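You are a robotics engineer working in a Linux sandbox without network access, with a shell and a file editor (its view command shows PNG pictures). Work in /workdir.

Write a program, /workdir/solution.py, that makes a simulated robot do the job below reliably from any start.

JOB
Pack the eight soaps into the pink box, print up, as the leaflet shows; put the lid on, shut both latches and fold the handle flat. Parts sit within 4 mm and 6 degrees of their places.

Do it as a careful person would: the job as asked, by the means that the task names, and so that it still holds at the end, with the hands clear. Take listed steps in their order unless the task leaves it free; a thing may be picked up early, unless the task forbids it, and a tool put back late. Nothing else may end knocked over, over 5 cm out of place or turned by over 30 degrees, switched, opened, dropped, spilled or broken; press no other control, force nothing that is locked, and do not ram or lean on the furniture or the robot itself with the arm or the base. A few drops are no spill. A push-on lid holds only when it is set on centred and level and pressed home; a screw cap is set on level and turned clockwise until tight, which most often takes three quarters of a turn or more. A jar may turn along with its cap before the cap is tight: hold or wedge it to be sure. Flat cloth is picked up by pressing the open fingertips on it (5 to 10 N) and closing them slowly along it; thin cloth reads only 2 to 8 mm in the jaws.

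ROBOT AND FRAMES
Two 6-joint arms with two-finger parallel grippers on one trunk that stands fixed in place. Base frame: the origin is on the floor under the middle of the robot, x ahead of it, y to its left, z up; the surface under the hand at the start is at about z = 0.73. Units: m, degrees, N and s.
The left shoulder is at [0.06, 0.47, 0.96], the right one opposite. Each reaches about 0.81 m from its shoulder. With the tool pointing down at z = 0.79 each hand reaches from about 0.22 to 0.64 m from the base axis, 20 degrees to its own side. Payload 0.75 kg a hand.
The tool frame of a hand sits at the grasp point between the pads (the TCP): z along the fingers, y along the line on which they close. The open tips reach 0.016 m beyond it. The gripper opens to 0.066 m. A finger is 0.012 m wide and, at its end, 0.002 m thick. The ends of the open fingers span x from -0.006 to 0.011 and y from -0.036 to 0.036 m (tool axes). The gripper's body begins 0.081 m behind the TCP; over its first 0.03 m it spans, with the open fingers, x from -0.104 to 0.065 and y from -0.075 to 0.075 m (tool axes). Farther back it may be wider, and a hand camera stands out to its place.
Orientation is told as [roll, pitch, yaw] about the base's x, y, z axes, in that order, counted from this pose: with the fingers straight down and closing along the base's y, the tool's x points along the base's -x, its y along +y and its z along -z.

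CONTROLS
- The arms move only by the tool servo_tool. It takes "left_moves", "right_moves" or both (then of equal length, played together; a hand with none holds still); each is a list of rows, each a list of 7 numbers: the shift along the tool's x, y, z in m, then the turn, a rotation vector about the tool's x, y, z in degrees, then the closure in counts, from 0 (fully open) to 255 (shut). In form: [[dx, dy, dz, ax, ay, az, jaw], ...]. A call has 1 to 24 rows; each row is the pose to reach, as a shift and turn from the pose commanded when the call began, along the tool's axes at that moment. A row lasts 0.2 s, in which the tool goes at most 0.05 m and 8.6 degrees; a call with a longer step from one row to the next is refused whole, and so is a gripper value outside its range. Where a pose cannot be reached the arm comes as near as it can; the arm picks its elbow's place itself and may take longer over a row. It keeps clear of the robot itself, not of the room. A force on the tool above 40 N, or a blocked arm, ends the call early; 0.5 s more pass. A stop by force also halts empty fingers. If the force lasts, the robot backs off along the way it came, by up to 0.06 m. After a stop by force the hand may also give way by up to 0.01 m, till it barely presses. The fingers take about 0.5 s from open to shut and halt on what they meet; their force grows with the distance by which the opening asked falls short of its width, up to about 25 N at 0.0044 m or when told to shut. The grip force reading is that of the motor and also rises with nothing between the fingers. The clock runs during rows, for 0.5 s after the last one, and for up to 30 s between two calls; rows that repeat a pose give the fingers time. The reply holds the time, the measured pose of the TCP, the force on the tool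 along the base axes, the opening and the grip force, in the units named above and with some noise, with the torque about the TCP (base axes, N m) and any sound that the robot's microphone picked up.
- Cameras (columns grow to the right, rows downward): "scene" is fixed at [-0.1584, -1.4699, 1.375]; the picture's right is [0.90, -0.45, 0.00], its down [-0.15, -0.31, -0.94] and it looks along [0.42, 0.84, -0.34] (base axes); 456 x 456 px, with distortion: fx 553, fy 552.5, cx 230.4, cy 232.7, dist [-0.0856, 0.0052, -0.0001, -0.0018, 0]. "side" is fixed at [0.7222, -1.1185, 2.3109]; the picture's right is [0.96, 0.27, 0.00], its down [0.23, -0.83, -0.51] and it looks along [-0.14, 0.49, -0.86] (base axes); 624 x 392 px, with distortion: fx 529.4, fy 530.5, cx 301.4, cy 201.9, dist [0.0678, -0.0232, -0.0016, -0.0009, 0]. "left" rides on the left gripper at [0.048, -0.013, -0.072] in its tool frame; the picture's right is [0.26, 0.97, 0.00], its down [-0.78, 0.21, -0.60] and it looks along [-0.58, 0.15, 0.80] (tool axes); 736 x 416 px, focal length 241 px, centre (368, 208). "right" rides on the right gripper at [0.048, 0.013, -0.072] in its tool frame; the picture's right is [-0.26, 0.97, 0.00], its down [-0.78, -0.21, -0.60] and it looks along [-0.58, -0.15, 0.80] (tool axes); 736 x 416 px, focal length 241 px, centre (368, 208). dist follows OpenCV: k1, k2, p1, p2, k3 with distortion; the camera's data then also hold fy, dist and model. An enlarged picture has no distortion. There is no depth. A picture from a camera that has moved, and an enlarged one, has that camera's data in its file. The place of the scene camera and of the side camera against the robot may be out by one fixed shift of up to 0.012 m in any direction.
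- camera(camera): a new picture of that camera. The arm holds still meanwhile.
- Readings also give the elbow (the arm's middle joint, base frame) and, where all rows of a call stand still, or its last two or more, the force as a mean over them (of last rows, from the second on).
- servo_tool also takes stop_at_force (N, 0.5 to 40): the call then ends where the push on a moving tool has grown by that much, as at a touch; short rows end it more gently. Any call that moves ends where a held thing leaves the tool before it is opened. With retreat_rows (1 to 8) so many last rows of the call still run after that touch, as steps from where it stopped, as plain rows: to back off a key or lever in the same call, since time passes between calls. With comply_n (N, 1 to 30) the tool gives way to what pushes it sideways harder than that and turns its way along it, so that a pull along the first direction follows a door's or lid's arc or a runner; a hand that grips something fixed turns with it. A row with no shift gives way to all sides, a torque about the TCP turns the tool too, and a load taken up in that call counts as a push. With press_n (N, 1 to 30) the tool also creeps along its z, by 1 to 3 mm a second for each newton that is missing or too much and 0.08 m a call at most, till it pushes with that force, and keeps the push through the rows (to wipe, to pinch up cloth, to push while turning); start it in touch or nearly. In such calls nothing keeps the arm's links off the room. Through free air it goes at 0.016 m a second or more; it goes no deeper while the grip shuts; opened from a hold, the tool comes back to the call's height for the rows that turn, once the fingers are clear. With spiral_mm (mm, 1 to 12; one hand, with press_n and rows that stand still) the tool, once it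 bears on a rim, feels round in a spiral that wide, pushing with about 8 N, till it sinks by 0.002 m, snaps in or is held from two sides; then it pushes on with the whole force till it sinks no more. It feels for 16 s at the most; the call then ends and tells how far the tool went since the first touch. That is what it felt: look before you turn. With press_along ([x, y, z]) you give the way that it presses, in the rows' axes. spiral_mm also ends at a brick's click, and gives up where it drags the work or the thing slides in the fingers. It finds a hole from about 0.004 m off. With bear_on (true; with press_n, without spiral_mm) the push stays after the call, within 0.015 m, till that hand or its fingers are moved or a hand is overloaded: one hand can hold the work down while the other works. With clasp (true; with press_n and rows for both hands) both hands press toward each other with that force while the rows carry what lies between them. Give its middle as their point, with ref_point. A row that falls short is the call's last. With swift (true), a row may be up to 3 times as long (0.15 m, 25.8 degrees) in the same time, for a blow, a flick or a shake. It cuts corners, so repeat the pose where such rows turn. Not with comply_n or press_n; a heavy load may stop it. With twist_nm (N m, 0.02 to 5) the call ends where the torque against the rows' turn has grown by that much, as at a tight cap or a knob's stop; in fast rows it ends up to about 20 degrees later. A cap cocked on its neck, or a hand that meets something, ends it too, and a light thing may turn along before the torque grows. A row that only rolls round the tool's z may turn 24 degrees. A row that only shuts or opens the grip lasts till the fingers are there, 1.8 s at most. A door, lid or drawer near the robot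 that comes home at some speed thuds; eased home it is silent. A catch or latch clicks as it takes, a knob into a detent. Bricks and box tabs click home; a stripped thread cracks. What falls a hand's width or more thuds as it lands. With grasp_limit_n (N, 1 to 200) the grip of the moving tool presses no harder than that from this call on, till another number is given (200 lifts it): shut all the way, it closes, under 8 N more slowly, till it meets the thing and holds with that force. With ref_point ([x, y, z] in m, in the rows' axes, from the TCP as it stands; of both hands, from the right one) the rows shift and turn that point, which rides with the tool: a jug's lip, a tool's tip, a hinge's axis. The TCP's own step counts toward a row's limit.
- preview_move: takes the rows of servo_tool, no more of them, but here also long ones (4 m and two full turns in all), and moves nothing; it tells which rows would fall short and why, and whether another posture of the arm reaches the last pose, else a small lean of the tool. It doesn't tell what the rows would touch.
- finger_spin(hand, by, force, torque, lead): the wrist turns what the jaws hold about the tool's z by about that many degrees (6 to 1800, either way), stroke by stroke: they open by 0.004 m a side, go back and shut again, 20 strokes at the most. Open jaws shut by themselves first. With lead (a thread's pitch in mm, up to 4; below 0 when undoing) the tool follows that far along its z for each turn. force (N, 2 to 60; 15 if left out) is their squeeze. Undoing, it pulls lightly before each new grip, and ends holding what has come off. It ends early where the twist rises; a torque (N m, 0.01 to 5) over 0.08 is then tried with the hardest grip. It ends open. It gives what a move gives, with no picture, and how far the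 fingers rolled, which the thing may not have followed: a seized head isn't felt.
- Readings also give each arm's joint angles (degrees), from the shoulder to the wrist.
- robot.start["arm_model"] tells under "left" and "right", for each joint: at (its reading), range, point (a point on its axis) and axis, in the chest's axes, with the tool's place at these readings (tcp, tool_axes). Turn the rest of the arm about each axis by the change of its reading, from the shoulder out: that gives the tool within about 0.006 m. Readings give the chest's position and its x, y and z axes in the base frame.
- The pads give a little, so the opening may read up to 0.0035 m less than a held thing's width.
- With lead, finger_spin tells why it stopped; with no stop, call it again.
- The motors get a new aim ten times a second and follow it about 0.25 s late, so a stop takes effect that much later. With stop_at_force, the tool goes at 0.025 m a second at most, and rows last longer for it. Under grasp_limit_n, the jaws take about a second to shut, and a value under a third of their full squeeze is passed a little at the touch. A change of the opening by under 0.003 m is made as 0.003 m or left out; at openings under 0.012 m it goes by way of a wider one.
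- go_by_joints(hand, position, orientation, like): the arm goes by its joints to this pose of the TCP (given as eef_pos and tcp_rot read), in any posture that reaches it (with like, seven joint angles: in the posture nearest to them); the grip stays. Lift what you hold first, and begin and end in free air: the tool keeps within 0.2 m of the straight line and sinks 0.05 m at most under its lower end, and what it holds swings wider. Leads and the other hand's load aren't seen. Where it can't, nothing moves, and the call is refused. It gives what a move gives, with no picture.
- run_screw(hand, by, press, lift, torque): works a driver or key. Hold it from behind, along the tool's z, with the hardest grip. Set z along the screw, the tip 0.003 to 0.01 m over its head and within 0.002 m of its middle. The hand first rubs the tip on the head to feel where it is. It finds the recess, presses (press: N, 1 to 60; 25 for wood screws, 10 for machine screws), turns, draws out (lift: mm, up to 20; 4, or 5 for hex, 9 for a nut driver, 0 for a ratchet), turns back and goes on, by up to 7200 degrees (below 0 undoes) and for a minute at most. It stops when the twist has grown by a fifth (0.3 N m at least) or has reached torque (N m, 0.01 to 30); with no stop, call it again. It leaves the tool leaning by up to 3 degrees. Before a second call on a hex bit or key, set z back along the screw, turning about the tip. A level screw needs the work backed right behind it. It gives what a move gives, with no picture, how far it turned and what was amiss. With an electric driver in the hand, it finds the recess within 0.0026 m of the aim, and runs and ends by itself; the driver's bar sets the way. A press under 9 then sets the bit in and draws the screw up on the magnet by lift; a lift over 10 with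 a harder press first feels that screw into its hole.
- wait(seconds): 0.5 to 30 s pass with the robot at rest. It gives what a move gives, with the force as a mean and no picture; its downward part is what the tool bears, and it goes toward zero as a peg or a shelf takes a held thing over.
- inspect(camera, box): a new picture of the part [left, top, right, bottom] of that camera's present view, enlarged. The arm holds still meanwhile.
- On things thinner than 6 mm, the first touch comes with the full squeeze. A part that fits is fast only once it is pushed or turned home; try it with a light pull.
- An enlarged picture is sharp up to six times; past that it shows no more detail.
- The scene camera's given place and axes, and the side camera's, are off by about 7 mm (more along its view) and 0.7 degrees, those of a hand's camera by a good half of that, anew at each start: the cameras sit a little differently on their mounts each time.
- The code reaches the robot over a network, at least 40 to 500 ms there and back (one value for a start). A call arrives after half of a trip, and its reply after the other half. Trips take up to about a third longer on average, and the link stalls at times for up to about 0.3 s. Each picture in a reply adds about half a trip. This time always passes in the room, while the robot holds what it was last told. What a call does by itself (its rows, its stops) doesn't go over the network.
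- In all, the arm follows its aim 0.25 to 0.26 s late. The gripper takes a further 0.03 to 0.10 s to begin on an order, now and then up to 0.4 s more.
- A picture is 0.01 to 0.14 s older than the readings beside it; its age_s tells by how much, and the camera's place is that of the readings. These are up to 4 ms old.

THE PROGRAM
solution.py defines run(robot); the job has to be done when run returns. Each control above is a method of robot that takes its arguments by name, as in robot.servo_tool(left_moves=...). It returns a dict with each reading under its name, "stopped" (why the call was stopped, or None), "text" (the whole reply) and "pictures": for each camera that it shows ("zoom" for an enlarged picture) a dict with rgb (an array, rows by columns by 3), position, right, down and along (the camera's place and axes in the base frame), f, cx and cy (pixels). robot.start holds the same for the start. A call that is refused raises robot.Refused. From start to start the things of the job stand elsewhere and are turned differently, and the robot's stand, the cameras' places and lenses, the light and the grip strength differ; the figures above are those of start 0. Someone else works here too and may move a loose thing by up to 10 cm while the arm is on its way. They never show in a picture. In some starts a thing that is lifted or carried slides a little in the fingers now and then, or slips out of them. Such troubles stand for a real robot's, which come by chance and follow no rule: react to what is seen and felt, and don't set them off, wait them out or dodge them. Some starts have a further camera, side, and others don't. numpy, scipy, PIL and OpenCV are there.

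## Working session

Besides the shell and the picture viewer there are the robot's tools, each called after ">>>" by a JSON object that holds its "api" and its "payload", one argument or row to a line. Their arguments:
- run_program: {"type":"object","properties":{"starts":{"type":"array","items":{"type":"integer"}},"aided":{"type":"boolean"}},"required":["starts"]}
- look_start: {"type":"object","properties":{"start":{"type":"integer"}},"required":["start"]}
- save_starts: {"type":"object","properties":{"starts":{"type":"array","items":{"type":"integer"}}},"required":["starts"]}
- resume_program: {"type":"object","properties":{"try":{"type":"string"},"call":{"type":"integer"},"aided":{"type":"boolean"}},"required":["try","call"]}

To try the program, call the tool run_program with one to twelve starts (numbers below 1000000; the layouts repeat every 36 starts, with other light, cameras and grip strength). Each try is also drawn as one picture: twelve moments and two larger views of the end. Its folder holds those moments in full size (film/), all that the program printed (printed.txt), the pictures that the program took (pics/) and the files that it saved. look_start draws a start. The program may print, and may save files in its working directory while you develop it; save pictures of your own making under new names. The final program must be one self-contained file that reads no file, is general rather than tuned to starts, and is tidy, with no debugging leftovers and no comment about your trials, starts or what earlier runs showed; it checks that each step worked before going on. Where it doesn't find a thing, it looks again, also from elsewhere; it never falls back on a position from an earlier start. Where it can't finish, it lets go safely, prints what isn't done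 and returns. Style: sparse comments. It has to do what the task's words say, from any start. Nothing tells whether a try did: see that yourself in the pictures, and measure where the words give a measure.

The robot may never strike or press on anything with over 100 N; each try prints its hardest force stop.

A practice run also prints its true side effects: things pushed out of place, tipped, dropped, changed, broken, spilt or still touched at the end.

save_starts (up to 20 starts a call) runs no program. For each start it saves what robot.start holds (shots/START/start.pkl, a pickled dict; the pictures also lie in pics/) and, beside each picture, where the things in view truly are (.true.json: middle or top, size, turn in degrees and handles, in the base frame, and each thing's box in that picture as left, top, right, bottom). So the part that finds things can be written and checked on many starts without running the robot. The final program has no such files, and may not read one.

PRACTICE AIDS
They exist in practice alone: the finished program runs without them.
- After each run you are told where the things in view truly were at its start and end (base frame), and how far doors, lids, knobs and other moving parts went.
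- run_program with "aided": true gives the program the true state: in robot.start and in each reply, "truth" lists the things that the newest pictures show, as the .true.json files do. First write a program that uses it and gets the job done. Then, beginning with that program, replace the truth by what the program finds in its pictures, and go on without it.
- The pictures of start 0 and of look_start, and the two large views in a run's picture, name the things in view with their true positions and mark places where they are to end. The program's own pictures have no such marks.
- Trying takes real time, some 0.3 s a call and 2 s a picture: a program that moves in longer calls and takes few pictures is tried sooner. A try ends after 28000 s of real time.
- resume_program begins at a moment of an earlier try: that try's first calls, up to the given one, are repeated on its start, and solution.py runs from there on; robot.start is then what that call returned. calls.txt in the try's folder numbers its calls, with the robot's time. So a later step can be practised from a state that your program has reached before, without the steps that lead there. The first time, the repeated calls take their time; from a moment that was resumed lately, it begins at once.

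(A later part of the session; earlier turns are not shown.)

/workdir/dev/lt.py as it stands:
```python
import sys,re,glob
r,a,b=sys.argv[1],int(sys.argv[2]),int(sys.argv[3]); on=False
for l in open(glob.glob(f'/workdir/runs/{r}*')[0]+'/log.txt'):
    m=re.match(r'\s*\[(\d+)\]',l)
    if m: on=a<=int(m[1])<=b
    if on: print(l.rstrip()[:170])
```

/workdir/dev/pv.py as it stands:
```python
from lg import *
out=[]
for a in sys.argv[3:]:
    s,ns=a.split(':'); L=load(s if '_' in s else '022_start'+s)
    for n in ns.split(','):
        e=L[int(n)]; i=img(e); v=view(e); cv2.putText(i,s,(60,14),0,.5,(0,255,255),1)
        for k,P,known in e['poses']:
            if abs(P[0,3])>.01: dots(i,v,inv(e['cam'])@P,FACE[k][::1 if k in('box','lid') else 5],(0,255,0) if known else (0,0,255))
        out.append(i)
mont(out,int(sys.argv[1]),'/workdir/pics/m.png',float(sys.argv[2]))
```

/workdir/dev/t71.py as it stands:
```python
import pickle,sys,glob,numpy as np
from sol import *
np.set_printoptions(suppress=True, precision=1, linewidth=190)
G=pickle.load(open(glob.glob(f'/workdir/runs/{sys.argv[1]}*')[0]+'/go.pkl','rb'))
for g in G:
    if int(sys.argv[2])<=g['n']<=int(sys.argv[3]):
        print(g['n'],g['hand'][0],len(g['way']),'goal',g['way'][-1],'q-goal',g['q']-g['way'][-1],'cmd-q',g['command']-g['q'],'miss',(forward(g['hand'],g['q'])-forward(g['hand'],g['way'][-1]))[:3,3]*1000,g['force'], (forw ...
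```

```bash
cat /tmp/a.txt /tmp/b.txt | cut -c1-200
```

```text
0 True 34s b:sR(0.50,-0.24,-82) R! r:cL R! g:cL G! r:cL R! r:dL r:cL R! g:cR G! c:cL C! c:dL c:cL C!
1 True 30s r:cR b:sR(0.42,-0.22,-82) R! R! g:cL G! r:cL R! r:cL R! g:cL G! c:cL C! c:cL C!
2 True 31s b:sR(0.55,-0.14,-66) g:cR b:sR(0.42,-0.22,-82) R! r:cL R! G! r:cL R! r:cL R! g:cL G! c:cL C! c:dL c:cL C!
3 True 45s r:cR b:sR(0.34,-0.32,0) r:cR b:sR(0.50,-0.26,-82) R! R! G! R! r:cL R! g:cL G! c:cL C! c:cL C!
4 True 41s R! r:cL R! G! r:cL R! r:dL R! g:cL G! c:cL C! c:dL C!
5 True 49s b:sR(0.46,-0.26,-90) R! r:cL R! g:cL G! r:cL R! r:cL R! g:cL G! c:cL C! c:dL C!
6 True 26s R! r:cL R! G! r:cL R! r:cL R! g:cL G! c:cL C! c:cL C!
7 True 69s g:dR b:sR(0.44,-0.26,-82) R! r:cL R! g:cL G! r:cL R! r:dR r:cR R! g:cL G! c:cL C! c:cL C!
8 True 25s R! r:cL R! G! r:cR R! r:cL R! g:cL G! c:cL C! c:cL C!
9 True 39s r:cR b:sR(0.48,-0.28,-82) R! R! g:cL G! r:cL R! r:cL R! g:cR G! c:cL C! c:cL C!
10 True 45s r:cR b:sR(0.44,-0.30,-82) R! r:cL R! g:cL G! r:cL R! r:cL R! g:cR G! c:cL C! c:dL c:cL C!
11 True 72s r:cR c:cL r:dR g:cR b:sR(0.63,-0.37,168) g:cR l:cR(0.54,-0.70,-118) r:cL r:dR b:sR(0.44,-0.28,-82) R! r:cL R! G! r:cL R! r:cL R! g:cL G! c:cL C! c:dL c:cL C!
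12 True 29s b:sR(0.44,-0.28,98) R! r:cL R! G! r:cL R! r:cR R! g:cL G! c:cL C! c:cL C!
13 True 89s b:sR(0.40,-0.26,-82) r:cL R! r:cL R! g:cL G! r:dL r:cL R! r:dL r:cL R! c:cR g:cL G! c:cL C! c:cL C!
14 True 76s r:cR r:cR b:sR(0.42,-0.26,98) R! R! g:cL G! r:cL R! r:dL r:cL R! g:dR G! c:cL C! c:cL C!
15 True 48s r:cR b:sR(0.46,-0.24,98) R! R! G! r:cL R! r:dL r:cL R! g:cL G! c:cL C! c:dL c:cL C!
16 True 32s g:cR b:sR(0.38,-0.26,-82) R! R! G! r:cR R! r:cL R! g:cL G! c:cL C! c:cL C!
17 True 82s b:sR(0.44,-0.26,-17) c:cR c:cR c:cR c:cR r:cR b:sR(0.44,-0.26,-82) R! R! G! r:cL R! r:dL R! g:cL G! C! c:cL C!
18 True 22s r:cR b:sR(0.42,-0.22,98) R! R! G! r:cL R! r:cL R! g:cL G! c:cL C! c:cL C!
19 True 35s b:sR(0.44,-0.26,-82) g:cL r:cL R! r:cL R! g:cL G! r:dL R! l:cR(0.58,-0.67,114) r:dR R! g:cL G! c:cL C! c:dL c:cL C!
20 True 37s b:sR(0.42,-0.26,-82) R! r:cL R! G! r:cL R! r:cR R! g:cL G! c:cL C! c:cL C!
21 True 26s r:cR b:sR(0.44,-0.26,98) R! R! G! r:cL R! r:cL R! g:cL G! c:cL C! c:cL C!
22 True 61s g:cL r:cR c:cR b:sR(0.44,-0.28,98) R! r:cL R! g:cL G! r:cL R! r:cL R! g:cL G! c:cL C! c:cL C!
23 True 39s b:sR(0.41,-0.34,81) b:sR(0.42,-0.28,98) R! r:cL R! G! r:cL R! r:dR r:cR R! g:cL G! c:cL C! c:dL c:cL C!
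24 True 28s b:sR(0.50,-0.22,90) R! r:cL R! g:cR G! r:cL R! r:cL R! g:cL G! C! c:cL C!
25 True 33s b:sR(0.42,-0.26,-90) r:cL R! r:cL R! G! r:cL R! r:cR R! g:cL G! c:cL C! c:cL C!
26 True 61s g:cR b:sR(0.40,-0.30,-82) R! r:cL R! G! R! r:dL R! g:cL G! c:cL C! c:dL C!
27 True 39s b:sR(0.40,-0.24,-82) r:cL R! r:cL R! g:cL G! r:cL R! r:dR R! g:cL G! c:cL C! c:cL C!
28 True 70s g:cR b:sR(0.42,-0.28,-82) r:cL R! r:cL R! G! r:dL R! r:dR R! g:cL G! c:cL C! c:dL c:cL C!
29 True 25s b:sR(0.44,-0.24,98) R! r:cL R! G! r:cL R! r:cL R! g:cL G! c:cL C! c:cL C!
30 True 38s b:sR(0.39,-0.30,-27) b:sR(0.42,-0.28,-82) R! r:cL R! G! r:cL R! r:cR R! g:cL G! c:cL C! c:cL C!
31 True 57s c:cR l:cR(0.46,-0.57,-13) b:sR(0.44,-0.26,-82) c:cR r:cL R! r:cL R! g:cL G! r:cL R! r:dL r:cL R! g:cL G! C! c:cL C!
32 True 38s b:sR(0.44,-0.28,98) R! r:cL R! G! r:cL R! r:dL R! g:cL G! c:cL C! c:cL C!
33 True 68s r:cR r:cR b:sR(0.42,-0.28,-82) R! R! G! r:cL R! r:dL R! g:cL G! c:cL C! c:dL C!
34 True 54s b:sR(0.38,-0.22,-98) r:cL R! r:cL R! g:cL G! r:cL R! r:dL R! g:dL G! c:cL C! c:cL C!
35 True 39s r:cR b:sR(0.40,-0.26,-82) R! R! G! r:cL R! r:dL R! g:cL G! c:cL C! c:cL C!
```

>>> {"api": "run_program", "payload": {
  "starts": [237,238,242,243,246,261,258,263,265,269,283,271],
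  "aided": true
}}

```text
start 237: the program ran to its end; ended at 909 s after 567 calls; force stops 0; side effects: none; picture: runs/035_start237/film.png
truly, at the start (base frame, m): storage box middle [0.459, -0.231, 0.805], turned 161.0 degrees; soap pack middle [0.288, 0.239, 0.747], turned -120.0 degrees; soap pack middle [0.471, 0.041, 0.747], turned -89.0 degrees; soap pack middle [0.595, 0.173, 0.745], turned -62.0 degrees; soap pack middle [0.285, 0.05, 0.752], turned -87.0 degrees; soap pack middle [0.479, 0.213, 0.752], turned -91.0 degrees; soap pack middle [0.384, 0.024, 0.747], turned -81.0 degrees; soap pack middle [0.583, -0.043, 0.747], turned 0.0 degrees; soap pack middle [0.386, 0.19, 0.745], turned 90.0 degrees; soap box lid middle [0.539, -0.634, 0.741], turned -12.0 degrees; pink box right latch middle [0.312, -0.18, 0.841], turned to 168.0 degrees (shut 0.0, open 168.0)
truly, at the end (base frame, m): storage box middle [0.424, -0.266, 0.805], turned 99.0 degrees; soap pack middle [0.412, -0.196, 0.785], turned -172.0 degrees; soap pack middle [0.436, -0.335, 0.785], turned -172.0 degrees; soap pack middle [0.434, -0.335, 0.818], turned -171.0 degrees; soap pack middle [0.424, -0.265, 0.755], turned -171.0 degrees; soap pack middle [0.423, -0.266, 0.799], turned -172.0 degrees; soap pack middle [0.415, -0.196, 0.75], turned -171.0 degrees; soap pack middle [0.414, -0.196, 0.818], turned 9.0 degrees; soap box lid middle [0.424, -0.267, 0.88], turned -82.0 degrees; pink box left latch middle [0.448, -0.427, 0.87], turned to 0.0 degrees (shut 0.0, open 168.0); soap lid carry handle middle [0.399, -0.271, 0.887], turned to -0.0 degrees (shut 0.0, open 90.0)
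truly, parts that move: pink box right latch turns from 0 (shut) to 168 (open) degrees: 168 at the start, 0 to 168 on the way, 0 at the end; soap lid carry handle turns from 0 (shut) to 90 (open) degrees: 90 at the start, -0 to 90.2 on the way, -0 at the end; pink box left latch turns from 0 (shut) to 168 (open) degrees: 168 at the start, -0 to 168 on the way, 0 at the end
[96]regrip [ 0.    15.     0.015] 0.005421774061696999; [333]cream soap is not where it was; [489][489] ! heard: click; [526][526] ! heard: click; [567]The box is packed and shut. wall 950

start 238: the program ran to its end; ended at 1332 s after 841 calls; force stops 0; side effects: none; picture: runs/035_start238/film.png
truly, at the start (base frame, m): storage box middle [0.468, -0.323, 0.805], turned 0.0 degrees; soap pack middle [0.334, 0.277, 0.747], turned 95.0 degrees; soap pack middle [0.311, 0.13, 0.747], turned 46.0 degrees; soap pack middle [0.576, 0.231, 0.745], turned -174.0 degrees; soap pack middle [0.354, -0.006, 0.752], turned -14.0 degrees; soap pack middle [0.466, 0.185, 0.752], turned -91.0 degrees; soap pack middle [0.343, -0.146, 0.747], turned -149.0 degrees; soap pack middle [0.564, 0.108, 0.747], turned -91.0 degrees; soap pack middle [0.579, -0.109, 0.745], turned 8.0 degrees; soap box lid middle [0.452, -0.622, 0.741], turned 7.0 degrees; pink box left latch middle [0.312, -0.324, 0.841], turned to 168.0 degrees (shut 0.0, open 168.0)
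truly, at the end (base frame, m): storage box middle [0.437, -0.305, 0.805], turned -83.0 degrees; soap pack middle [0.446, -0.376, 0.75], turned 6.0 degrees; soap pack middle [0.431, -0.234, 0.75], turned 5.0 degrees; soap pack middle [0.43, -0.236, 0.818], turned 7.0 degrees; soap pack middle [0.438, -0.305, 0.755], turned -173.0 degrees; soap pack middle [0.437, -0.306, 0.799], turned -173.0 degrees; soap pack middle [0.431, -0.235, 0.785], turned -174.0 degrees; soap pack middle [0.445, -0.375, 0.818], turned -173.0 degrees; soap box lid middle [0.438, -0.304, 0.88], turned -83.0 degrees; pink box right latch middle [0.456, -0.467, 0.87], turned to 0.0 degrees (shut 0.0, open 168.0); soap lid carry handle middle [0.413, -0.307, 0.887], turned to -0.0 degrees (shut 0.0, open 90.0)
truly, parts that move: pink box left latch turns from 0 (shut) to 168 (open) degrees: 168 at the start, -0 to 168 on the way, 0 at the end; soap lid carry handle turns from 0 (shut) to 90 (open) degrees: 90 at the start, -0 to 92 on the way, -0 at the end; pink box right latch turns from 0 (shut) to 168 (open) degrees: 168 at the start, 0 to 168 on the way, 0 at the end
[206]regrip [ 0.    15.     0.015] 0.010844794628036142; [228]regrip [12.   18.    0.02] 0.002714108545367383; [250]regrip [12.   18.    0.02] 0.002666886863222806; [403]regrip [2. 0. 0.] 0.005410953293223636; [571]cream soap is not where it was; [716][716] ! heard: click; [764]a latch has not shut; [799][799] ! heard: click; [841]The box is packed and shut. wall 1245

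start 242: the program ran to its end; ended at 1218 s after 646 calls; force stops 0; side effects: none; picture: runs/035_start242/film.png
truly, at the start (base frame, m): storage box middle [0.563, -0.29, 0.805], turned -7.0 degrees; soap pack middle [0.276, 0.189, 0.747], turned -87.0 degrees; soap pack middle [0.485, -0.074, 0.747], turned 100.0 degrees; soap pack middle [0.58, 0.186, 0.745], turned -117.0 degrees; soap pack middle [0.311, -0.275, 0.752], turned 136.0 degrees; soap pack middle [0.432, 0.105, 0.752], turned -75.0 degrees; soap pack middle [0.345, -0.045, 0.747], turned -7.0 degrees; soap pack middle [0.588, 0.012, 0.747], turned 107.0 degrees; soap pack middle [0.371, 0.257, 0.745], turned 71.0 degrees; soap box lid middle [0.477, -0.641, 0.741], turned -38.0 degrees; pink box left latch middle [0.409, -0.27, 0.841], turned to 168.0 degrees (shut 0.0, open 168.0); soap lid carry handle middle [0.477, -0.641, 0.773], turned to 90.0 degrees (shut 0.0, open 90.0)
truly, at the end (base frame, m): storage box middle [0.496, -0.259, 0.805], turned -84.0 degrees; soap pack middle [0.487, -0.189, 0.785], turned 7.0 degrees; soap pack middle [0.503, -0.329, 0.75], turned 5.0 degrees; soap pack middle [0.505, -0.329, 0.818], turned 6.0 degrees; soap pack middle [0.496, -0.258, 0.755], turned 7.0 degrees; soap pack middle [0.495, -0.259, 0.799], turned -173.0 degrees; soap pack middle [0.488, -0.189, 0.75], turned 7.0 degrees; soap pack middle [0.503, -0.33, 0.785], turned 6.0 degrees; soap pack middle [0.489, -0.189, 0.818], turned 7.0 degrees; soap box lid middle [0.496, -0.26, 0.88], turned -84.0 degrees; pink box right latch middle [0.514, -0.421, 0.87], turned to 0.0 degrees (shut 0.0, open 168.0); soap lid carry handle middle [0.471, -0.263, 0.887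], turned to -0.0 degrees (shut 0.0, open 90.0)
truly, parts that move: pink box left latch turns from 0 (shut) to 168 (open) degrees: 168 at the start, -0 to 168 on the way, 0 at the end; soap lid carry handle turns from 0 (shut) to 90 (open) degrees: 90 at the start, -0 to 92 on the way, -0 at the end; pink box right latch turns from 0 (shut) to 168 (open) degrees: 167.8 at the start, 0 to 168 on the way, 0 at the end
[115]regrip [ 0.    15.     0.015] 0.00532950349835995; [168]regrip [-14.    21.     0.03] 0.0029283104982899266; [573][573] ! heard: click; [608][608] ! heard: click; [646]The box is packed and shut. wall 1170

start 243: the program ran to its end; ended at 900 s after 568 calls; force stops 0; side effects: none; picture: runs/035_start243/film.png
truly, at the start (base frame, m): storage box middle [0.391, -0.15, 0.805], turned -83.0 degrees; soap pack middle [0.291, 0.281, 0.747], turned -89.0 degrees; soap pack middle [0.478, 0.119, 0.747], turned -89.0 degrees; soap pack middle [0.583, 0.252, 0.745], turned -79.0 degrees; soap pack middle [0.291, 0.112, 0.752], turned -92.0 degrees; soap pack middle [0.479, 0.286, 0.752], turned -85.0 degrees; soap pack middle [0.586, 0.057, 0.747], turned -72.0 degrees; soap pack middle [0.596, -0.166, 0.747], turned 115.0 degrees; soap pack middle [0.381, 0.29, 0.745], turned -82.0 degrees; soap box lid middle [0.58, -0.54, 0.741], turned 91.0 degrees; pink box left latch middle [0.373, 0.005, 0.841], turned to 168.0 degrees (shut 0.0, open 168.0); pink box right latch middle [0.409, -0.305, 0.841], turned to 168.0 degrees (shut 0.0, open 168.0)
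truly, at the end (base frame, m): storage box middle [0.396, -0.239, 0.805], turned -89.0 degrees; soap pack middle [0.396, -0.167, 0.785], turned -1.0 degrees; soap pack middle [0.397, -0.311, 0.75], turned 179.0 degrees; soap pack middle [0.395, -0.309, 0.818], turned -179.0 degrees; soap pack middle [0.396, -0.238, 0.755], turned -179.0 degrees; soap pack middle [0.395, -0.239, 0.799], turned 1.0 degrees; soap pack middle [0.396, -0.31, 0.785], turned 179.0 degrees; soap pack middle [0.395, -0.171, 0.75], turned -179.0 degrees; soap pack middle [0.396, -0.168, 0.818], turned -179.0 degrees; soap box lid middle [0.394, -0.239, 0.88], turned 91.0 degrees; pink box right latch middle [0.397, -0.402, 0.87], turned to 0.0 degrees (shut 0.0, open 168.0); soap lid carry handle middle [0.419, -0.238, 0.887], turned to -0.0 degrees (shut 0.0, open 90.0)
truly, parts that move: pink box left latch turns from 0 (shut) to 168 (open) degrees: 168 at the start, 0 to 168 on the way, 0 at the end; pink box right latch turns from 0 (shut) to 168 (open) degrees: 168 at the start, -0 to 168 on the way, 0 at the end; soap lid carry handle turns from 0 (shut) to 90 (open) degrees: 90 at the start, -0 to 91.6 on the way, -0 at the end
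[99]regrip [ 0.   15.    0.02] 0.008212111356563495; [498][498] ! heard: click; [533][533] ! heard: click; [568]The box is packed and shut. wall 965

start 246: the program ran to its end; ended at 1032 s after 626 calls; force stops 0; side effects: none; picture: runs/035_start246/film.png
truly, at the start (base frame, m): storage box middle [0.426, -0.258, 0.805], turned -87.0 degrees; soap pack middle [0.295, 0.207, 0.747], turned -104.0 degrees; soap pack middle [0.487, 0.003, 0.747], turned -91.0 degrees; soap pack middle [0.56, 0.28, 0.745], turned 100.0 degrees; soap pack middle [0.278, 0.018, 0.752], turned -86.0 degrees; soap pack middle [0.466, 0.182, 0.752], turned 91.0 degrees; soap pack middle [0.363, -0.007, 0.747], turned -84.0 degrees; soap pack middle [0.595, -0.055, 0.747], turned -106.0 degrees; soap pack middle [0.384, 0.158, 0.745], turned -91.0 degrees; soap box lid middle [0.425, -0.579, 0.741], turned 8.0 degrees; pink box left latch middle [0.419, -0.103, 0.841], turned to 168.0 degrees (shut 0.0, open 168.0); pink box right latch middle [0.433, -0.414, 0.841], turned to 168.0 degrees (shut 0.0, open 168.0)
truly, at the end (base frame, m): storage box middle [0.437, -0.266, 0.805], turned -87.0 degrees; soap pack middle [0.439, -0.337, 0.785], turned 3.0 degrees; soap pack middle [0.44, -0.336, 0.75], turned -177.0 degrees; soap pack middle [0.433, -0.196, 0.818], turned 3.0 degrees; soap pack middle [0.436, -0.266, 0.755], turned -177.0 degrees; soap pack middle [0.437, -0.267, 0.799], turned 3.0 degrees; soap pack middle [0.434, -0.195, 0.75], turned -177.0 degrees; soap pack middle [0.434, -0.196, 0.785], turned -177.0 degrees; soap pack middle [0.441, -0.337, 0.818], turned 3.0 degrees; soap box lid middle [0.437, -0.266, 0.88], turned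 -87.0 degrees; pink box right latch middle [0.445, -0.429, 0.87], turned to 0.0 degrees (shut 0.0, open 168.0); soap lid carry handle middle [0.412, -0.268, 0.887], turned to -0.0 degrees (shut 0.0, open 90.0)
truly, parts that move: pink box left latch turns from 0 (shut) to 168 (open) degrees: 168 at the start, 0 to 168 on the way, 0 at the end; pink box right latch turns from 0 (shut) to 168 (open) degrees: 168 at the start, -0 to 168 on the way, 0 at the end; soap lid carry handle turns from 0 (shut) to 90 (open) degrees: 90 at the start, -0 to 92 on the way, -0 at the end
[52]red soap lies elsewhere; [105]regrip [ 0.   15.    0.02] 0.007269856818810677; [191][191] ! stopped in row 7 (left hand): held thing left tool; commanded pose is now measured one; [191]left arm was stopped; [506][506] ! heard: click; [544]a latch has not shut; [578][578] ! heard: click; [626]The box is packed and shut. wall 1016

start 261: the program ran to its end; ended at 1173 s after 584 calls; force stops 0; side effects: none; picture: runs/035_start261/film.png
truly, at the start (base frame, m): storage box middle [0.572, -0.27, 0.805], turned -179.0 degrees; soap pack middle [0.301, 0.121, 0.747], turned -84.0 degrees; soap pack middle [0.464, -0.001, 0.747], turned -87.0 degrees; soap pack middle [0.486, 0.145, 0.745], turned 92.0 degrees; soap pack middle [0.316, -0.146, 0.752], turned 38.0 degrees; soap pack middle [0.52, 0.291, 0.752], turned 5.0 degrees; soap pack middle [0.386, 0.005, 0.747], turned -88.0 degrees; soap pack middle [0.578, -0.018, 0.747], turned -123.0 degrees; soap pack middle [0.399, 0.228, 0.745], turned 97.0 degrees; soap box lid middle [0.488, -0.667, 0.741], turned -51.0 degrees; pink box right latch middle [0.416, -0.271, 0.841], turned to 168.0 degrees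 (shut 0.0, open 168.0)
truly, at the end (base frame, m): storage box middle [0.466, -0.296, 0.805], turned -84.0 degrees; soap pack middle [0.459, -0.226, 0.785], turned 6.0 degrees; soap pack middle [0.472, -0.366, 0.75], turned -175.0 degrees; soap pack middle [0.474, -0.366, 0.818], turned 6.0 degrees; soap pack middle [0.466, -0.296, 0.799], turned 6.0 degrees; soap pack middle [0.465, -0.297, 0.755], turned 6.0 degrees; soap pack middle [0.46, -0.225, 0.75], turned -175.0 degrees; soap pack middle [0.459, -0.225, 0.818], turned -174.0 degrees; soap box lid middle [0.465, -0.297, 0.88], turned 96.0 degrees; pink box right latch middle [0.482, -0.458, 0.87], turned to 0.0 degrees (shut 0.0, open 168.0); soap lid carry handle middle [0.49, -0.294, 0.887], turned to -0.0 degrees (shut 0.0, open 90.0)
truly, parts that move: pink box right latch turns from 0 (shut) to 168 (open) degrees: 168 at the start, -0 to 168 on the way, 0 at the end; soap lid carry handle turns from 0 (shut) to 90 (open) degrees: 90 at the start, -0 to 92 on the way, -0 at the end; pink box left latch turns from 0 (shut) to 168 (open) degrees: 167.9 at the start, -0 to 167.9 on the way, 0 at the end
[67]regrip [ 0.    15.     0.015] 0.004236003471207256; [262]right arm finds no clear way; [306]cream soap lies elsewhere; [402]regrip [0. 0. 0.] 0.006758890604404894; [503][503] ! heard: click; [544][544] ! heard: click; [584]The box is packed and shut. wall 1096

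start 258: the program ran to its end; ended at 1004 s after 532 calls; force stops 0; side effects: none; picture: runs/035_start258/film.png
truly, at the start (base frame, m): storage box middle [0.502, -0.217, 0.805], turned 89.0 degrees; soap pack middle [0.28, 0.212, 0.747], turned -93.0 degrees; soap pack middle [0.488, 0.046, 0.747], turned -97.0 degrees; soap pack middle [0.555, 0.32, 0.745], turned -163.0 degrees; soap pack middle [0.31, -0.083, 0.752], turned 83.0 degrees; soap pack middle [0.464, 0.192, 0.752], turned -88.0 degrees; soap pack middle [0.355, 0.06, 0.747], turned -112.0 degrees; soap pack middle [0.597, 0.045, 0.747], turned 112.0 degrees; soap pack middle [0.377, 0.216, 0.745], turned -80.0 degrees; soap box lid middle [0.448, -0.571, 0.741], turned -18.0 degrees; pink box right latch middle [0.505, -0.062, 0.841], turned to 168.0 degrees (shut 0.0, open 168.0); pink box left latch middle [0.499, -0.373, 0.841], turned to 168.0 degrees (shut 0.0, open 168.0)
truly, at the end (base frame, m): storage box middle [0.508, -0.214, 0.805], turned 89.0 degrees; soap pack middle [0.506, -0.286, 0.75], turned 0.0 degrees; soap pack middle [0.507, -0.284, 0.818], turned 179.0 degrees; soap pack middle [0.507, -0.213, 0.755], turned 0.0 degrees; soap pack middle [0.507, -0.215, 0.799], turned 0.0 degrees; soap pack middle [0.51, -0.142, 0.75], turned -179.0 degrees; soap pack middle [0.506, -0.285, 0.785], turned -1.0 degrees; soap pack middle [0.509, -0.143, 0.818], turned 180.0 degrees; soap box lid middle [0.508, -0.215, 0.88], turned -91.0 degrees; pink box left latch middle [0.505, -0.377, 0.87], turned to 0.0 degrees (shut 0.0, open 168.0); soap lid carry handle middle [0.483, -0.215, 0.887], turned to -0.0 degrees (shut 0.0, open 90.0)
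truly, parts that move: pink box right latch turns from 0 (shut) to 168 (open) degrees: 168 at the start, 0 to 168 on the way, 0 at the end; pink box left latch turns from 0 (shut) to 168 (open) degrees: 168 at the start, -0 to 168 on the way, 0 at the end; soap lid carry handle turns from 0 (shut) to 90 (open) degrees: 90 at the start, -0 to 92 on the way, -0 at the end
[54]regrip [ 0.   15.    0.02] 0.00798744947861671; [72]regrip [14.   21.    0.03] 0.0029283104982899266; [450][450] ! heard: click; [486][486] ! heard: click; [532]The box is packed and shut. wall 999

start 263: the program ran to its end; ended at 1262 s after 694 calls; force stops 0; side effects: none; picture: runs/035_start263/film.png
truly, at the start (base frame, m): storage box middle [0.622, -0.324, 0.805], turned -167.0 degrees; soap pack middle [0.386, 0.2, 0.747], turned 65.0 degrees; soap pack middle [0.601, -0.091, 0.747], turned -89.0 degrees; soap pack middle [0.695, 0.166, 0.745], turned -107.0 degrees; soap pack middle [0.389, -0.134, 0.752], turned 81.0 degrees; soap pack middle [0.586, 0.184, 0.752], turned -88.0 degrees; soap pack middle [0.51, -0.058, 0.747], turned -85.0 degrees; soap pack middle [0.68, -0.099, 0.747], turned 94.0 degrees; soap pack middle [0.5, 0.09, 0.745], turned -81.0 degrees; soap box lid middle [0.578, -0.658, 0.741], turned -93.0 degrees; pink box right latch middle [0.47, -0.358, 0.841], turned to 168.0 degrees (shut 0.0, open 168.0)
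truly, at the end (base frame, m): storage box middle [0.426, -0.284, 0.805], turned 97.0 degrees; soap pack middle [0.416, -0.214, 0.785], turned 7.0 degrees; soap pack middle [0.435, -0.356, 0.75], turned -173.0 degrees; soap pack middle [0.435, -0.354, 0.818], turned -173.0 degrees; soap pack middle [0.425, -0.285, 0.755], turned 8.0 degrees; soap pack middle [0.425, -0.285, 0.799], turned -173.0 degrees; soap pack middle [0.416, -0.215, 0.75], turned 6.0 degrees; soap pack middle [0.434, -0.354, 0.785], turned -173.0 degrees; soap pack middle [0.417, -0.215, 0.818], turned -173.0 degrees; soap box lid middle [0.426, -0.286, 0.88], turned 97.0 degrees; soap lid carry handle middle [0.451, -0.282, 0.887], turned to -0.0 degrees (shut 0.0, open 90.0)
truly, parts that move: pink box right latch turns from 0 (shut) to 168 (open) degrees: 168 at the start, 0 to 168 on the way, 0 at the end; soap lid carry handle turns from 0 (shut) to 90 (open) degrees: 90 at the start, -0 to 91.9 on the way, -0 at the end; pink box left latch turns from 0 (shut) to 168 (open) degrees: 168 at the start, -0 to 168 on the way, 0 at the end
[194]regrip [ 0.   15.    0.02] 0.008567268971020642; [618][618] ! heard: click; [655][655] ! heard: click; [694]The box is packed and shut. wall 1146

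start 265: the program ran to its end; ended at 1197 s after 667 calls; force stops 0; side effects: none; picture: runs/035_start265/film.png
truly, at the start (base frame, m): storage box middle [0.404, -0.229, 0.805], turned 5.0 degrees; soap pack middle [0.331, 0.319, 0.747], turned 34.0 degrees; soap pack middle [0.476, -0.044, 0.747], turned -150.0 degrees; soap pack middle [0.574, 0.266, 0.745], turned -95.0 degrees; soap pack middle [0.308, 0.09, 0.752], turned 9.0 degrees; soap pack middle [0.452, 0.334, 0.752], turned -78.0 degrees; soap pack middle [0.468, 0.165, 0.747], turned -105.0 degrees; soap pack middle [0.592, 0.029, 0.747], turned 91.0 degrees; soap pack middle [0.304, -0.014, 0.745], turned 11.0 degrees; soap box lid middle [0.483, -0.592, 0.741], turned 130.0 degrees; pink box left latch middle [0.248, -0.242, 0.841], turned to 168.0 degrees (shut 0.0, open 168.0)
truly, at the end (base frame, m): storage box middle [0.413, -0.239, 0.805], turned -81.0 degrees; soap pack middle [0.403, -0.17, 0.785], turned -171.0 degrees; soap pack middle [0.425, -0.309, 0.818], turned 9.0 degrees; soap pack middle [0.413, -0.239, 0.755], turned 9.0 degrees; soap pack middle [0.412, -0.24, 0.799], turned -170.0 degrees; soap pack middle [0.425, -0.31, 0.75], turned 8.0 degrees; soap pack middle [0.402, -0.169, 0.818], turned -171.0 degrees; soap box lid middle [0.413, -0.24, 0.88], turned 99.0 degrees; pink box right latch middle [0.439, -0.401, 0.87], turned to 0.0 degrees (shut 0.0, open 168.0); soap lid carry handle middle [0.437, -0.236, 0.887], turned to -0.0 degrees (shut 0.0, open 90.0)
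truly, parts that move: pink box left latch turns from 0 (shut) to 168 (open) degrees: 168 at the start, 0 to 168 on the way, 0 at the end; soap lid carry handle turns from 0 (shut) to 90 (open) degrees: 90 at the start, -0 to 92 on the way, -0 at the end; pink box right latch turns from 0 (shut) to 168 (open) degrees: 168 at the start, -0 to 168 on the way, 0 at the end
[50]red soap is not where it was; [136]regrip [ 0.    15.     0.015] 0.007525843586749487; [381]a finger landed on green soap; [397]a finger landed on green soap; [587][587] ! heard: click; [624][624] ! heard: click; [667]The box is packed and shut. wall 1166

start 269: the program ran to its end; ended at 776 s after 522 calls; force stops 0; side effects: none; picture: runs/035_start269/film.png
truly, at the start (base frame, m): storage box middle [0.435, -0.258, 0.805], turned 8.0 degrees; soap pack middle [0.235, 0.229, 0.747], turned -96.0 degrees; soap pack middle [0.436, 0.047, 0.747], turned -85.0 degrees; soap pack middle [0.56, -0.071, 0.745], turned 10.0 degrees; soap pack middle [0.245, 0.04, 0.752], turned -95.0 degrees; soap pack middle [0.515, 0.23, 0.752], turned 63.0 degrees; soap pack middle [0.33, 0.065, 0.747], turned -91.0 degrees; soap pack middle [0.534, 0.047, 0.747], turned -111.0 degrees; soap pack middle [0.381, 0.238, 0.745], turned 0.0 degrees; soap box lid middle [0.439, -0.608, 0.741], turned -143.0 degrees; pink box left latch middle [0.281, -0.281, 0.841], turned to 168.0 degrees (shut 0.0, open 168.0)
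truly, at the end (base frame, m): storage box middle [0.489, -0.222, 0.811], turned -35.0 degrees; soap pack middle [0.235, 0.229, 0.747], turned -96.0 degrees; soap pack middle [0.436, 0.047, 0.747], turned -85.0 degrees; soap pack middle [0.56, -0.071, 0.745], turned 10.0 degrees; soap pack middle [0.245, 0.04, 0.752], turned -95.0 degrees; soap pack middle [0.515, 0.23, 0.752], turned 63.0 degrees; soap pack middle [0.33, 0.065, 0.747], turned -91.0 degrees; soap pack middle [0.534, 0.047, 0.747], turned -111.0 degrees; soap pack middle [0.381, 0.238, 0.745], turned 0.0 degrees; soap box lid middle [0.439, -0.608, 0.741], turned -143.0 degrees; soap lid carry handle middle [0.439, -0.608, 0.773], turned to 90.0 degrees (shut 0.0, open 90.0)
truly, parts that move: pink box left latch turns from 0 (shut) to 168 (open) degrees: 168 at the start, 168 to 168 on the way, 168 at the end; soap lid carry handle turns from 0 (shut) to 90 (open) degrees: 90 at the start, 90 to 90 on the way, 90 at the end; pink box right latch turns from 0 (shut) to 168 (open) degrees: 168 at the start, 167.8 to 168 on the way, 167.8 at the end
[43]cream soap is not where it was; [117]not found: box; [169]not found: box; [219]not found: box; [270]not found: box; [319]not found: box; [370]not found: box; [419]not found: box; [469]not found: box; [520]not found: box; [522]Not done: packing soaps, putting lid on, seating lid, shutting latches, folding handle wall 907

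start 283: the program ran to its end; ended at 1167 s after 634 calls; force stops 0; side effects: none; picture: runs/035_start283/film.png
truly, at the start (base frame, m): storage box middle [0.51, -0.192, 0.805], turned 179.0 degrees; soap pack middle [0.329, 0.337, 0.747], turned -91.0 degrees; soap pack middle [0.523, 0.161, 0.747], turned -88.0 degrees; soap pack middle [0.637, 0.394, 0.745], turned 85.0 degrees; soap pack middle [0.324, 0.151, 0.752], turned -86.0 degrees; soap pack middle [0.469, 0.32, 0.752], turned -74.0 degrees; soap pack middle [0.432, 0.168, 0.747], turned -82.0 degrees; soap pack middle [0.641, 0.063, 0.747], turned -64.0 degrees; soap pack middle [0.5, 0.016, 0.745], turned 26.0 degrees; soap box lid middle [0.492, -0.525, 0.741], turned -73.0 degrees; pink box right latch middle [0.354, -0.19, 0.841], turned to 168.0 degrees (shut 0.0, open 168.0)
truly, at the end (base frame, m): storage box middle [0.428, -0.235, 0.805], turned 98.0 degrees; soap pack middle [0.418, -0.167, 0.785], turned 8.0 degrees; soap pack middle [0.439, -0.307, 0.75], turned 9.0 degrees; soap pack middle [0.438, -0.305, 0.818], turned -172.0 degrees; soap pack middle [0.427, -0.236, 0.755], turned 9.0 degrees; soap pack middle [0.427, -0.235, 0.799], turned 9.0 degrees; soap pack middle [0.418, -0.164, 0.75], turned 8.0 degrees; soap pack middle [0.437, -0.307, 0.785], turned -172.0 degrees; soap pack middle [0.418, -0.168, 0.818], turned 8.0 degrees; soap box lid middle [0.429, -0.235, 0.88], turned -82.0 degrees; pink box left latch middle [0.451, -0.397, 0.87], turned to 0.0 degrees (shut 0.0, open 168.0); soap lid carry handle middle [0.404, -0.239, 0.887], turned to -0.0 degrees (shut 0.0, open 90.0)
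truly, parts that move: pink box right latch turns from 0 (shut) to 168 (open) degrees: 168 at the start, 0 to 168 on the way, 0 at the end; pink box left latch turns from 0 (shut) to 168 (open) degrees: 168 at the start, -0 to 168 on the way, 0 at the end; soap lid carry handle turns from 0 (shut) to 90 (open) degrees: 90 at the start, -0 to 91.3 on the way, -0 at the end
[145]regrip [ 0.    15.     0.015] 0.004082432120464302; [562][562] ! heard: click; [595][595] ! heard: click; [634]The box is packed and shut. wall 1090

start 271: the program ran to its end; ended at 1180 s after 674 calls; force stops 0; side effects: none; picture: runs/035_start271/film.png
truly, at the start (base frame, m): storage box middle [0.489, -0.207, 0.805], turned -104.0 degrees; soap pack middle [0.386, 0.242, 0.747], turned 79.0 degrees; soap pack middle [0.572, 0.084, 0.747], turned -100.0 degrees; soap pack middle [0.695, 0.169, 0.745], turned -75.0 degrees; soap pack middle [0.386, 0.064, 0.752], turned -86.0 degrees; soap pack middle [0.576, 0.225, 0.752], turned -78.0 degrees; soap pack middle [0.473, 0.059, 0.747], turned -95.0 degrees; soap pack middle [0.686, -0.326, 0.747], turned -89.0 degrees; soap pack middle [0.485, 0.214, 0.745], turned -94.0 degrees; soap box lid middle [0.62, -0.621, 0.741], turned 114.0 degrees; pink box right latch middle [0.452, -0.358, 0.841], turned to 168.0 degrees (shut 0.0, open 168.0)
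truly, at the end (base frame, m): storage box middle [0.427, -0.277, 0.805], turned -83.0 degrees; soap pack middle [0.436, -0.346, 0.785], turned 7.0 degrees; soap pack middle [0.419, -0.207, 0.785], turned -173.0 degrees; soap pack middle [0.42, -0.207, 0.818], turned -173.0 degrees; soap pack middle [0.427, -0.278, 0.755], turned 7.0 degrees; soap pack middle [0.427, -0.277, 0.799], turned -173.0 degrees; soap pack middle [0.418, -0.205, 0.75], turned -173.0 degrees; soap pack middle [0.435, -0.347, 0.75], turned -174.0 degrees; soap pack middle [0.435, -0.347, 0.818], turned -173.0 degrees; soap box lid middle [0.427, -0.277, 0.88], turned 97.0 degrees; pink box right latch middle [0.446, -0.439, 0.87], turned to 0.0 degrees (shut 0.0, open 168.0); soap lid carry handle middle [0.452, -0.273, 0.887], turned to -0.0 degrees (shut 0.0, open 90.0)
truly, parts that move: pink box right latch turns from 0 (shut) to 168 (open) degrees: 168 at the start, 0 to 168 on the way, 0 at the end; soap lid carry handle turns from 0 (shut) to 90 (open) degrees: 90 at the start, -0 to 92 on the way, -0 at the end; pink box left latch turns from 0 (shut) to 168 (open) degrees: 168 at the start, -0 to 168 on the way, 0 at the end
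[86]regrip [ 0.   15.    0.02] 0.008690472233888996; [194]green soap is not where it was; [554][554] ! heard: click; [597]a latch has not shut; [632][632] ! heard: click; [674]The box is packed and shut. wall 1132
```

```bash
cd /workdir/dev; python lt.py 035_start269 1 75
```

```text
   [7] r sees b0.90 l0.98 r0.93 r0.93 c0.80
   [9] r sees b0.89 l0.91 c0.89
   [11] r sees b0.84 c0.86 r0.90
   [13] r sees l1.00
   [21] l sees b0.94 r0.93 r0.88 r0.88 c0.81 g0.91
   [23] l sees r0.87 r0.85 r0.86 g0.91 c0.92 c0.74
   [25] l sees r0.76 r0.90 g0.90 r0.83 g0.82 c0.85
   [27] l sees r0.89 g0.91 c0.88
-- checkpoint 27 cpu 10 wall 61
move box slide right [ 0.449 -0.248] [ 0.449 -0.248] -16.0
   [30] r sees b0.95 l0.95
   [39] r sees b0.78 r0.88 r0.84 c0.62
move cream carry right [ 0.56  -0.059] [ 0.31 -0.43] 90.0
   [41] r sees
   [43] r sees r0.92 lost:c
Setback: the cream soap is not where it was
   [46] r sees r0.95 r0.88 lost:c
   [49] l sees r0.91 r0.81 g0.90 g0.80 c0.84 lost:c
   [51] l sees  lost:c
   [53] l sees  lost:c
   [57] r sees  lost:c
   [61] l sees r0.87 g0.89 c0.91 lost:c
   [63] l sees r0.88 g0.92 c0.89
move cream carry right [ 0.57  -0.059] [ 0.31 -0.47] 90.0
   [66] r sees l0.97 lost:b
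   [68] r sees l0.97 lost:b
   [70] r sees  lost:b
   [73] r sees  lost:b
```

View /workdir/runs/035_start269/film.png

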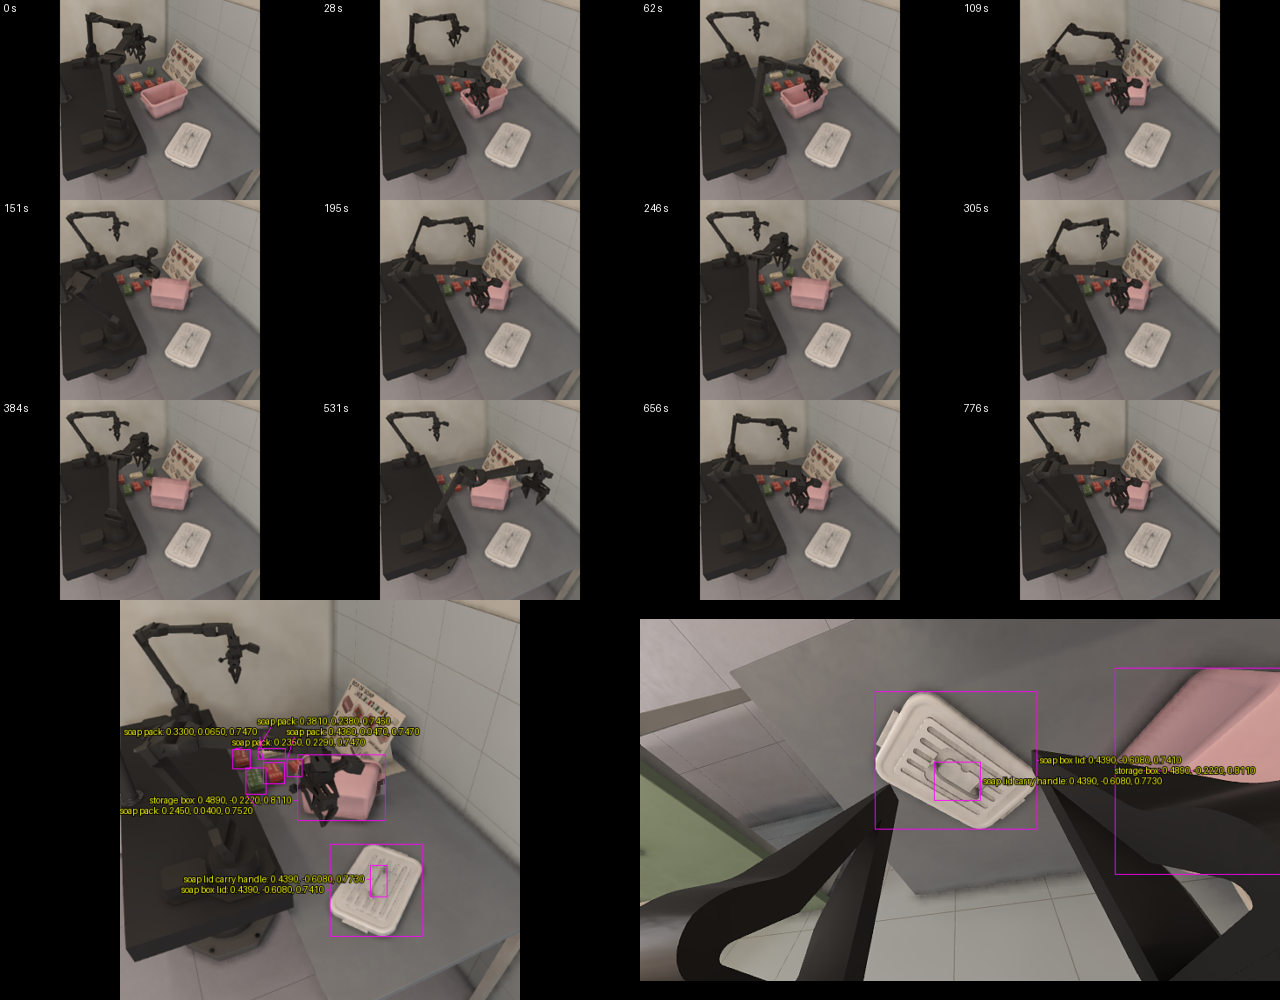

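```bash
cd /workdir/dev; sed -n 36,50p ../runs/035_start269/calls.txt | cut -c1-150; python pv.py 2 0.9 035_start269:39,41,43,46; python t71.py 035_start269 38 47
```

```text
36 69.3 s servo_tool
37 73.9 s servo_tool
38 74.0 s camera
39 74.1 s camera
40 90.5 s servo_tool
41 90.6 s camera
42 92.5 s servo_tool
43 92.5 s camera
44 95.1 s servo_tool
45 97.3 s servo_tool
46 97.4 s camera
47 102.5 s servo_tool
48 104.7 s servo_tool
49 104.8 s camera
50 108.6 s servo_tool
40 r 2 goal [ 43.5  24.9  46.4 -23.6  47.7  45. ] q-goal [ 0.5 -0.2 -0.  -0.3 -0.1  0. ] cmd-q [-0.1 -0.3  0.5 -0.3 -0.1  0.2] miss [-2.5  3.8 -1.2] [0.9 1.3 2.1] [557. -74. 802.]
42 r 1 goal [ 49.8  35.5  55.9 -26.   51.   51.9] q-goal [ 0.2 -0.2 -0.2  0.2  0.2 -0.1] cmd-q [ 0.2  2.   0.6 -0.5 -0.   0.3] miss [-1.8  1.4 -1. ] [4.  4.7 0. ] [497. -55. 858.]
44 r 3 goal [ 49.9  39.4  50.6 -23.1  59.5  47.1] q-goal [ 0.1 -0.2 -0.3  0.1  0.2 -0.3] cmd-q [ 0.1  2.2 -0.  -0.2 -0.2  0.2] miss [-0.9  1.6 -1. ] [-0.5 -0.5 -3.1] [497. -53. 919.]
45 r 1 goal [38.9 31.6 26.6 -1.5 86.   0.2] q-goal [ 0.  -0.2 -0.2 -0.1 -0.  -0.1] cmd-q [-0.1 -0.2 -0.1 -0.   0.   0.1] miss [ 0.5  0.5 -0.3] [-7.3 -5.2 -2. ] [ 524. -103.  949.]
47 r 1 goal [-19.5  99.9 105.5  -1.3  87.7 -18.8] q-goal [-0.6  1.2  0.7  0.9 -0.2 -0.5] cmd-q [ 0.5  0.9  0.1 -0.9  0.2  0.5] miss [-3.1  1.9  1.5] [ 3.3 -1.8  0.8] [ 277. -551. 1034.]
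```

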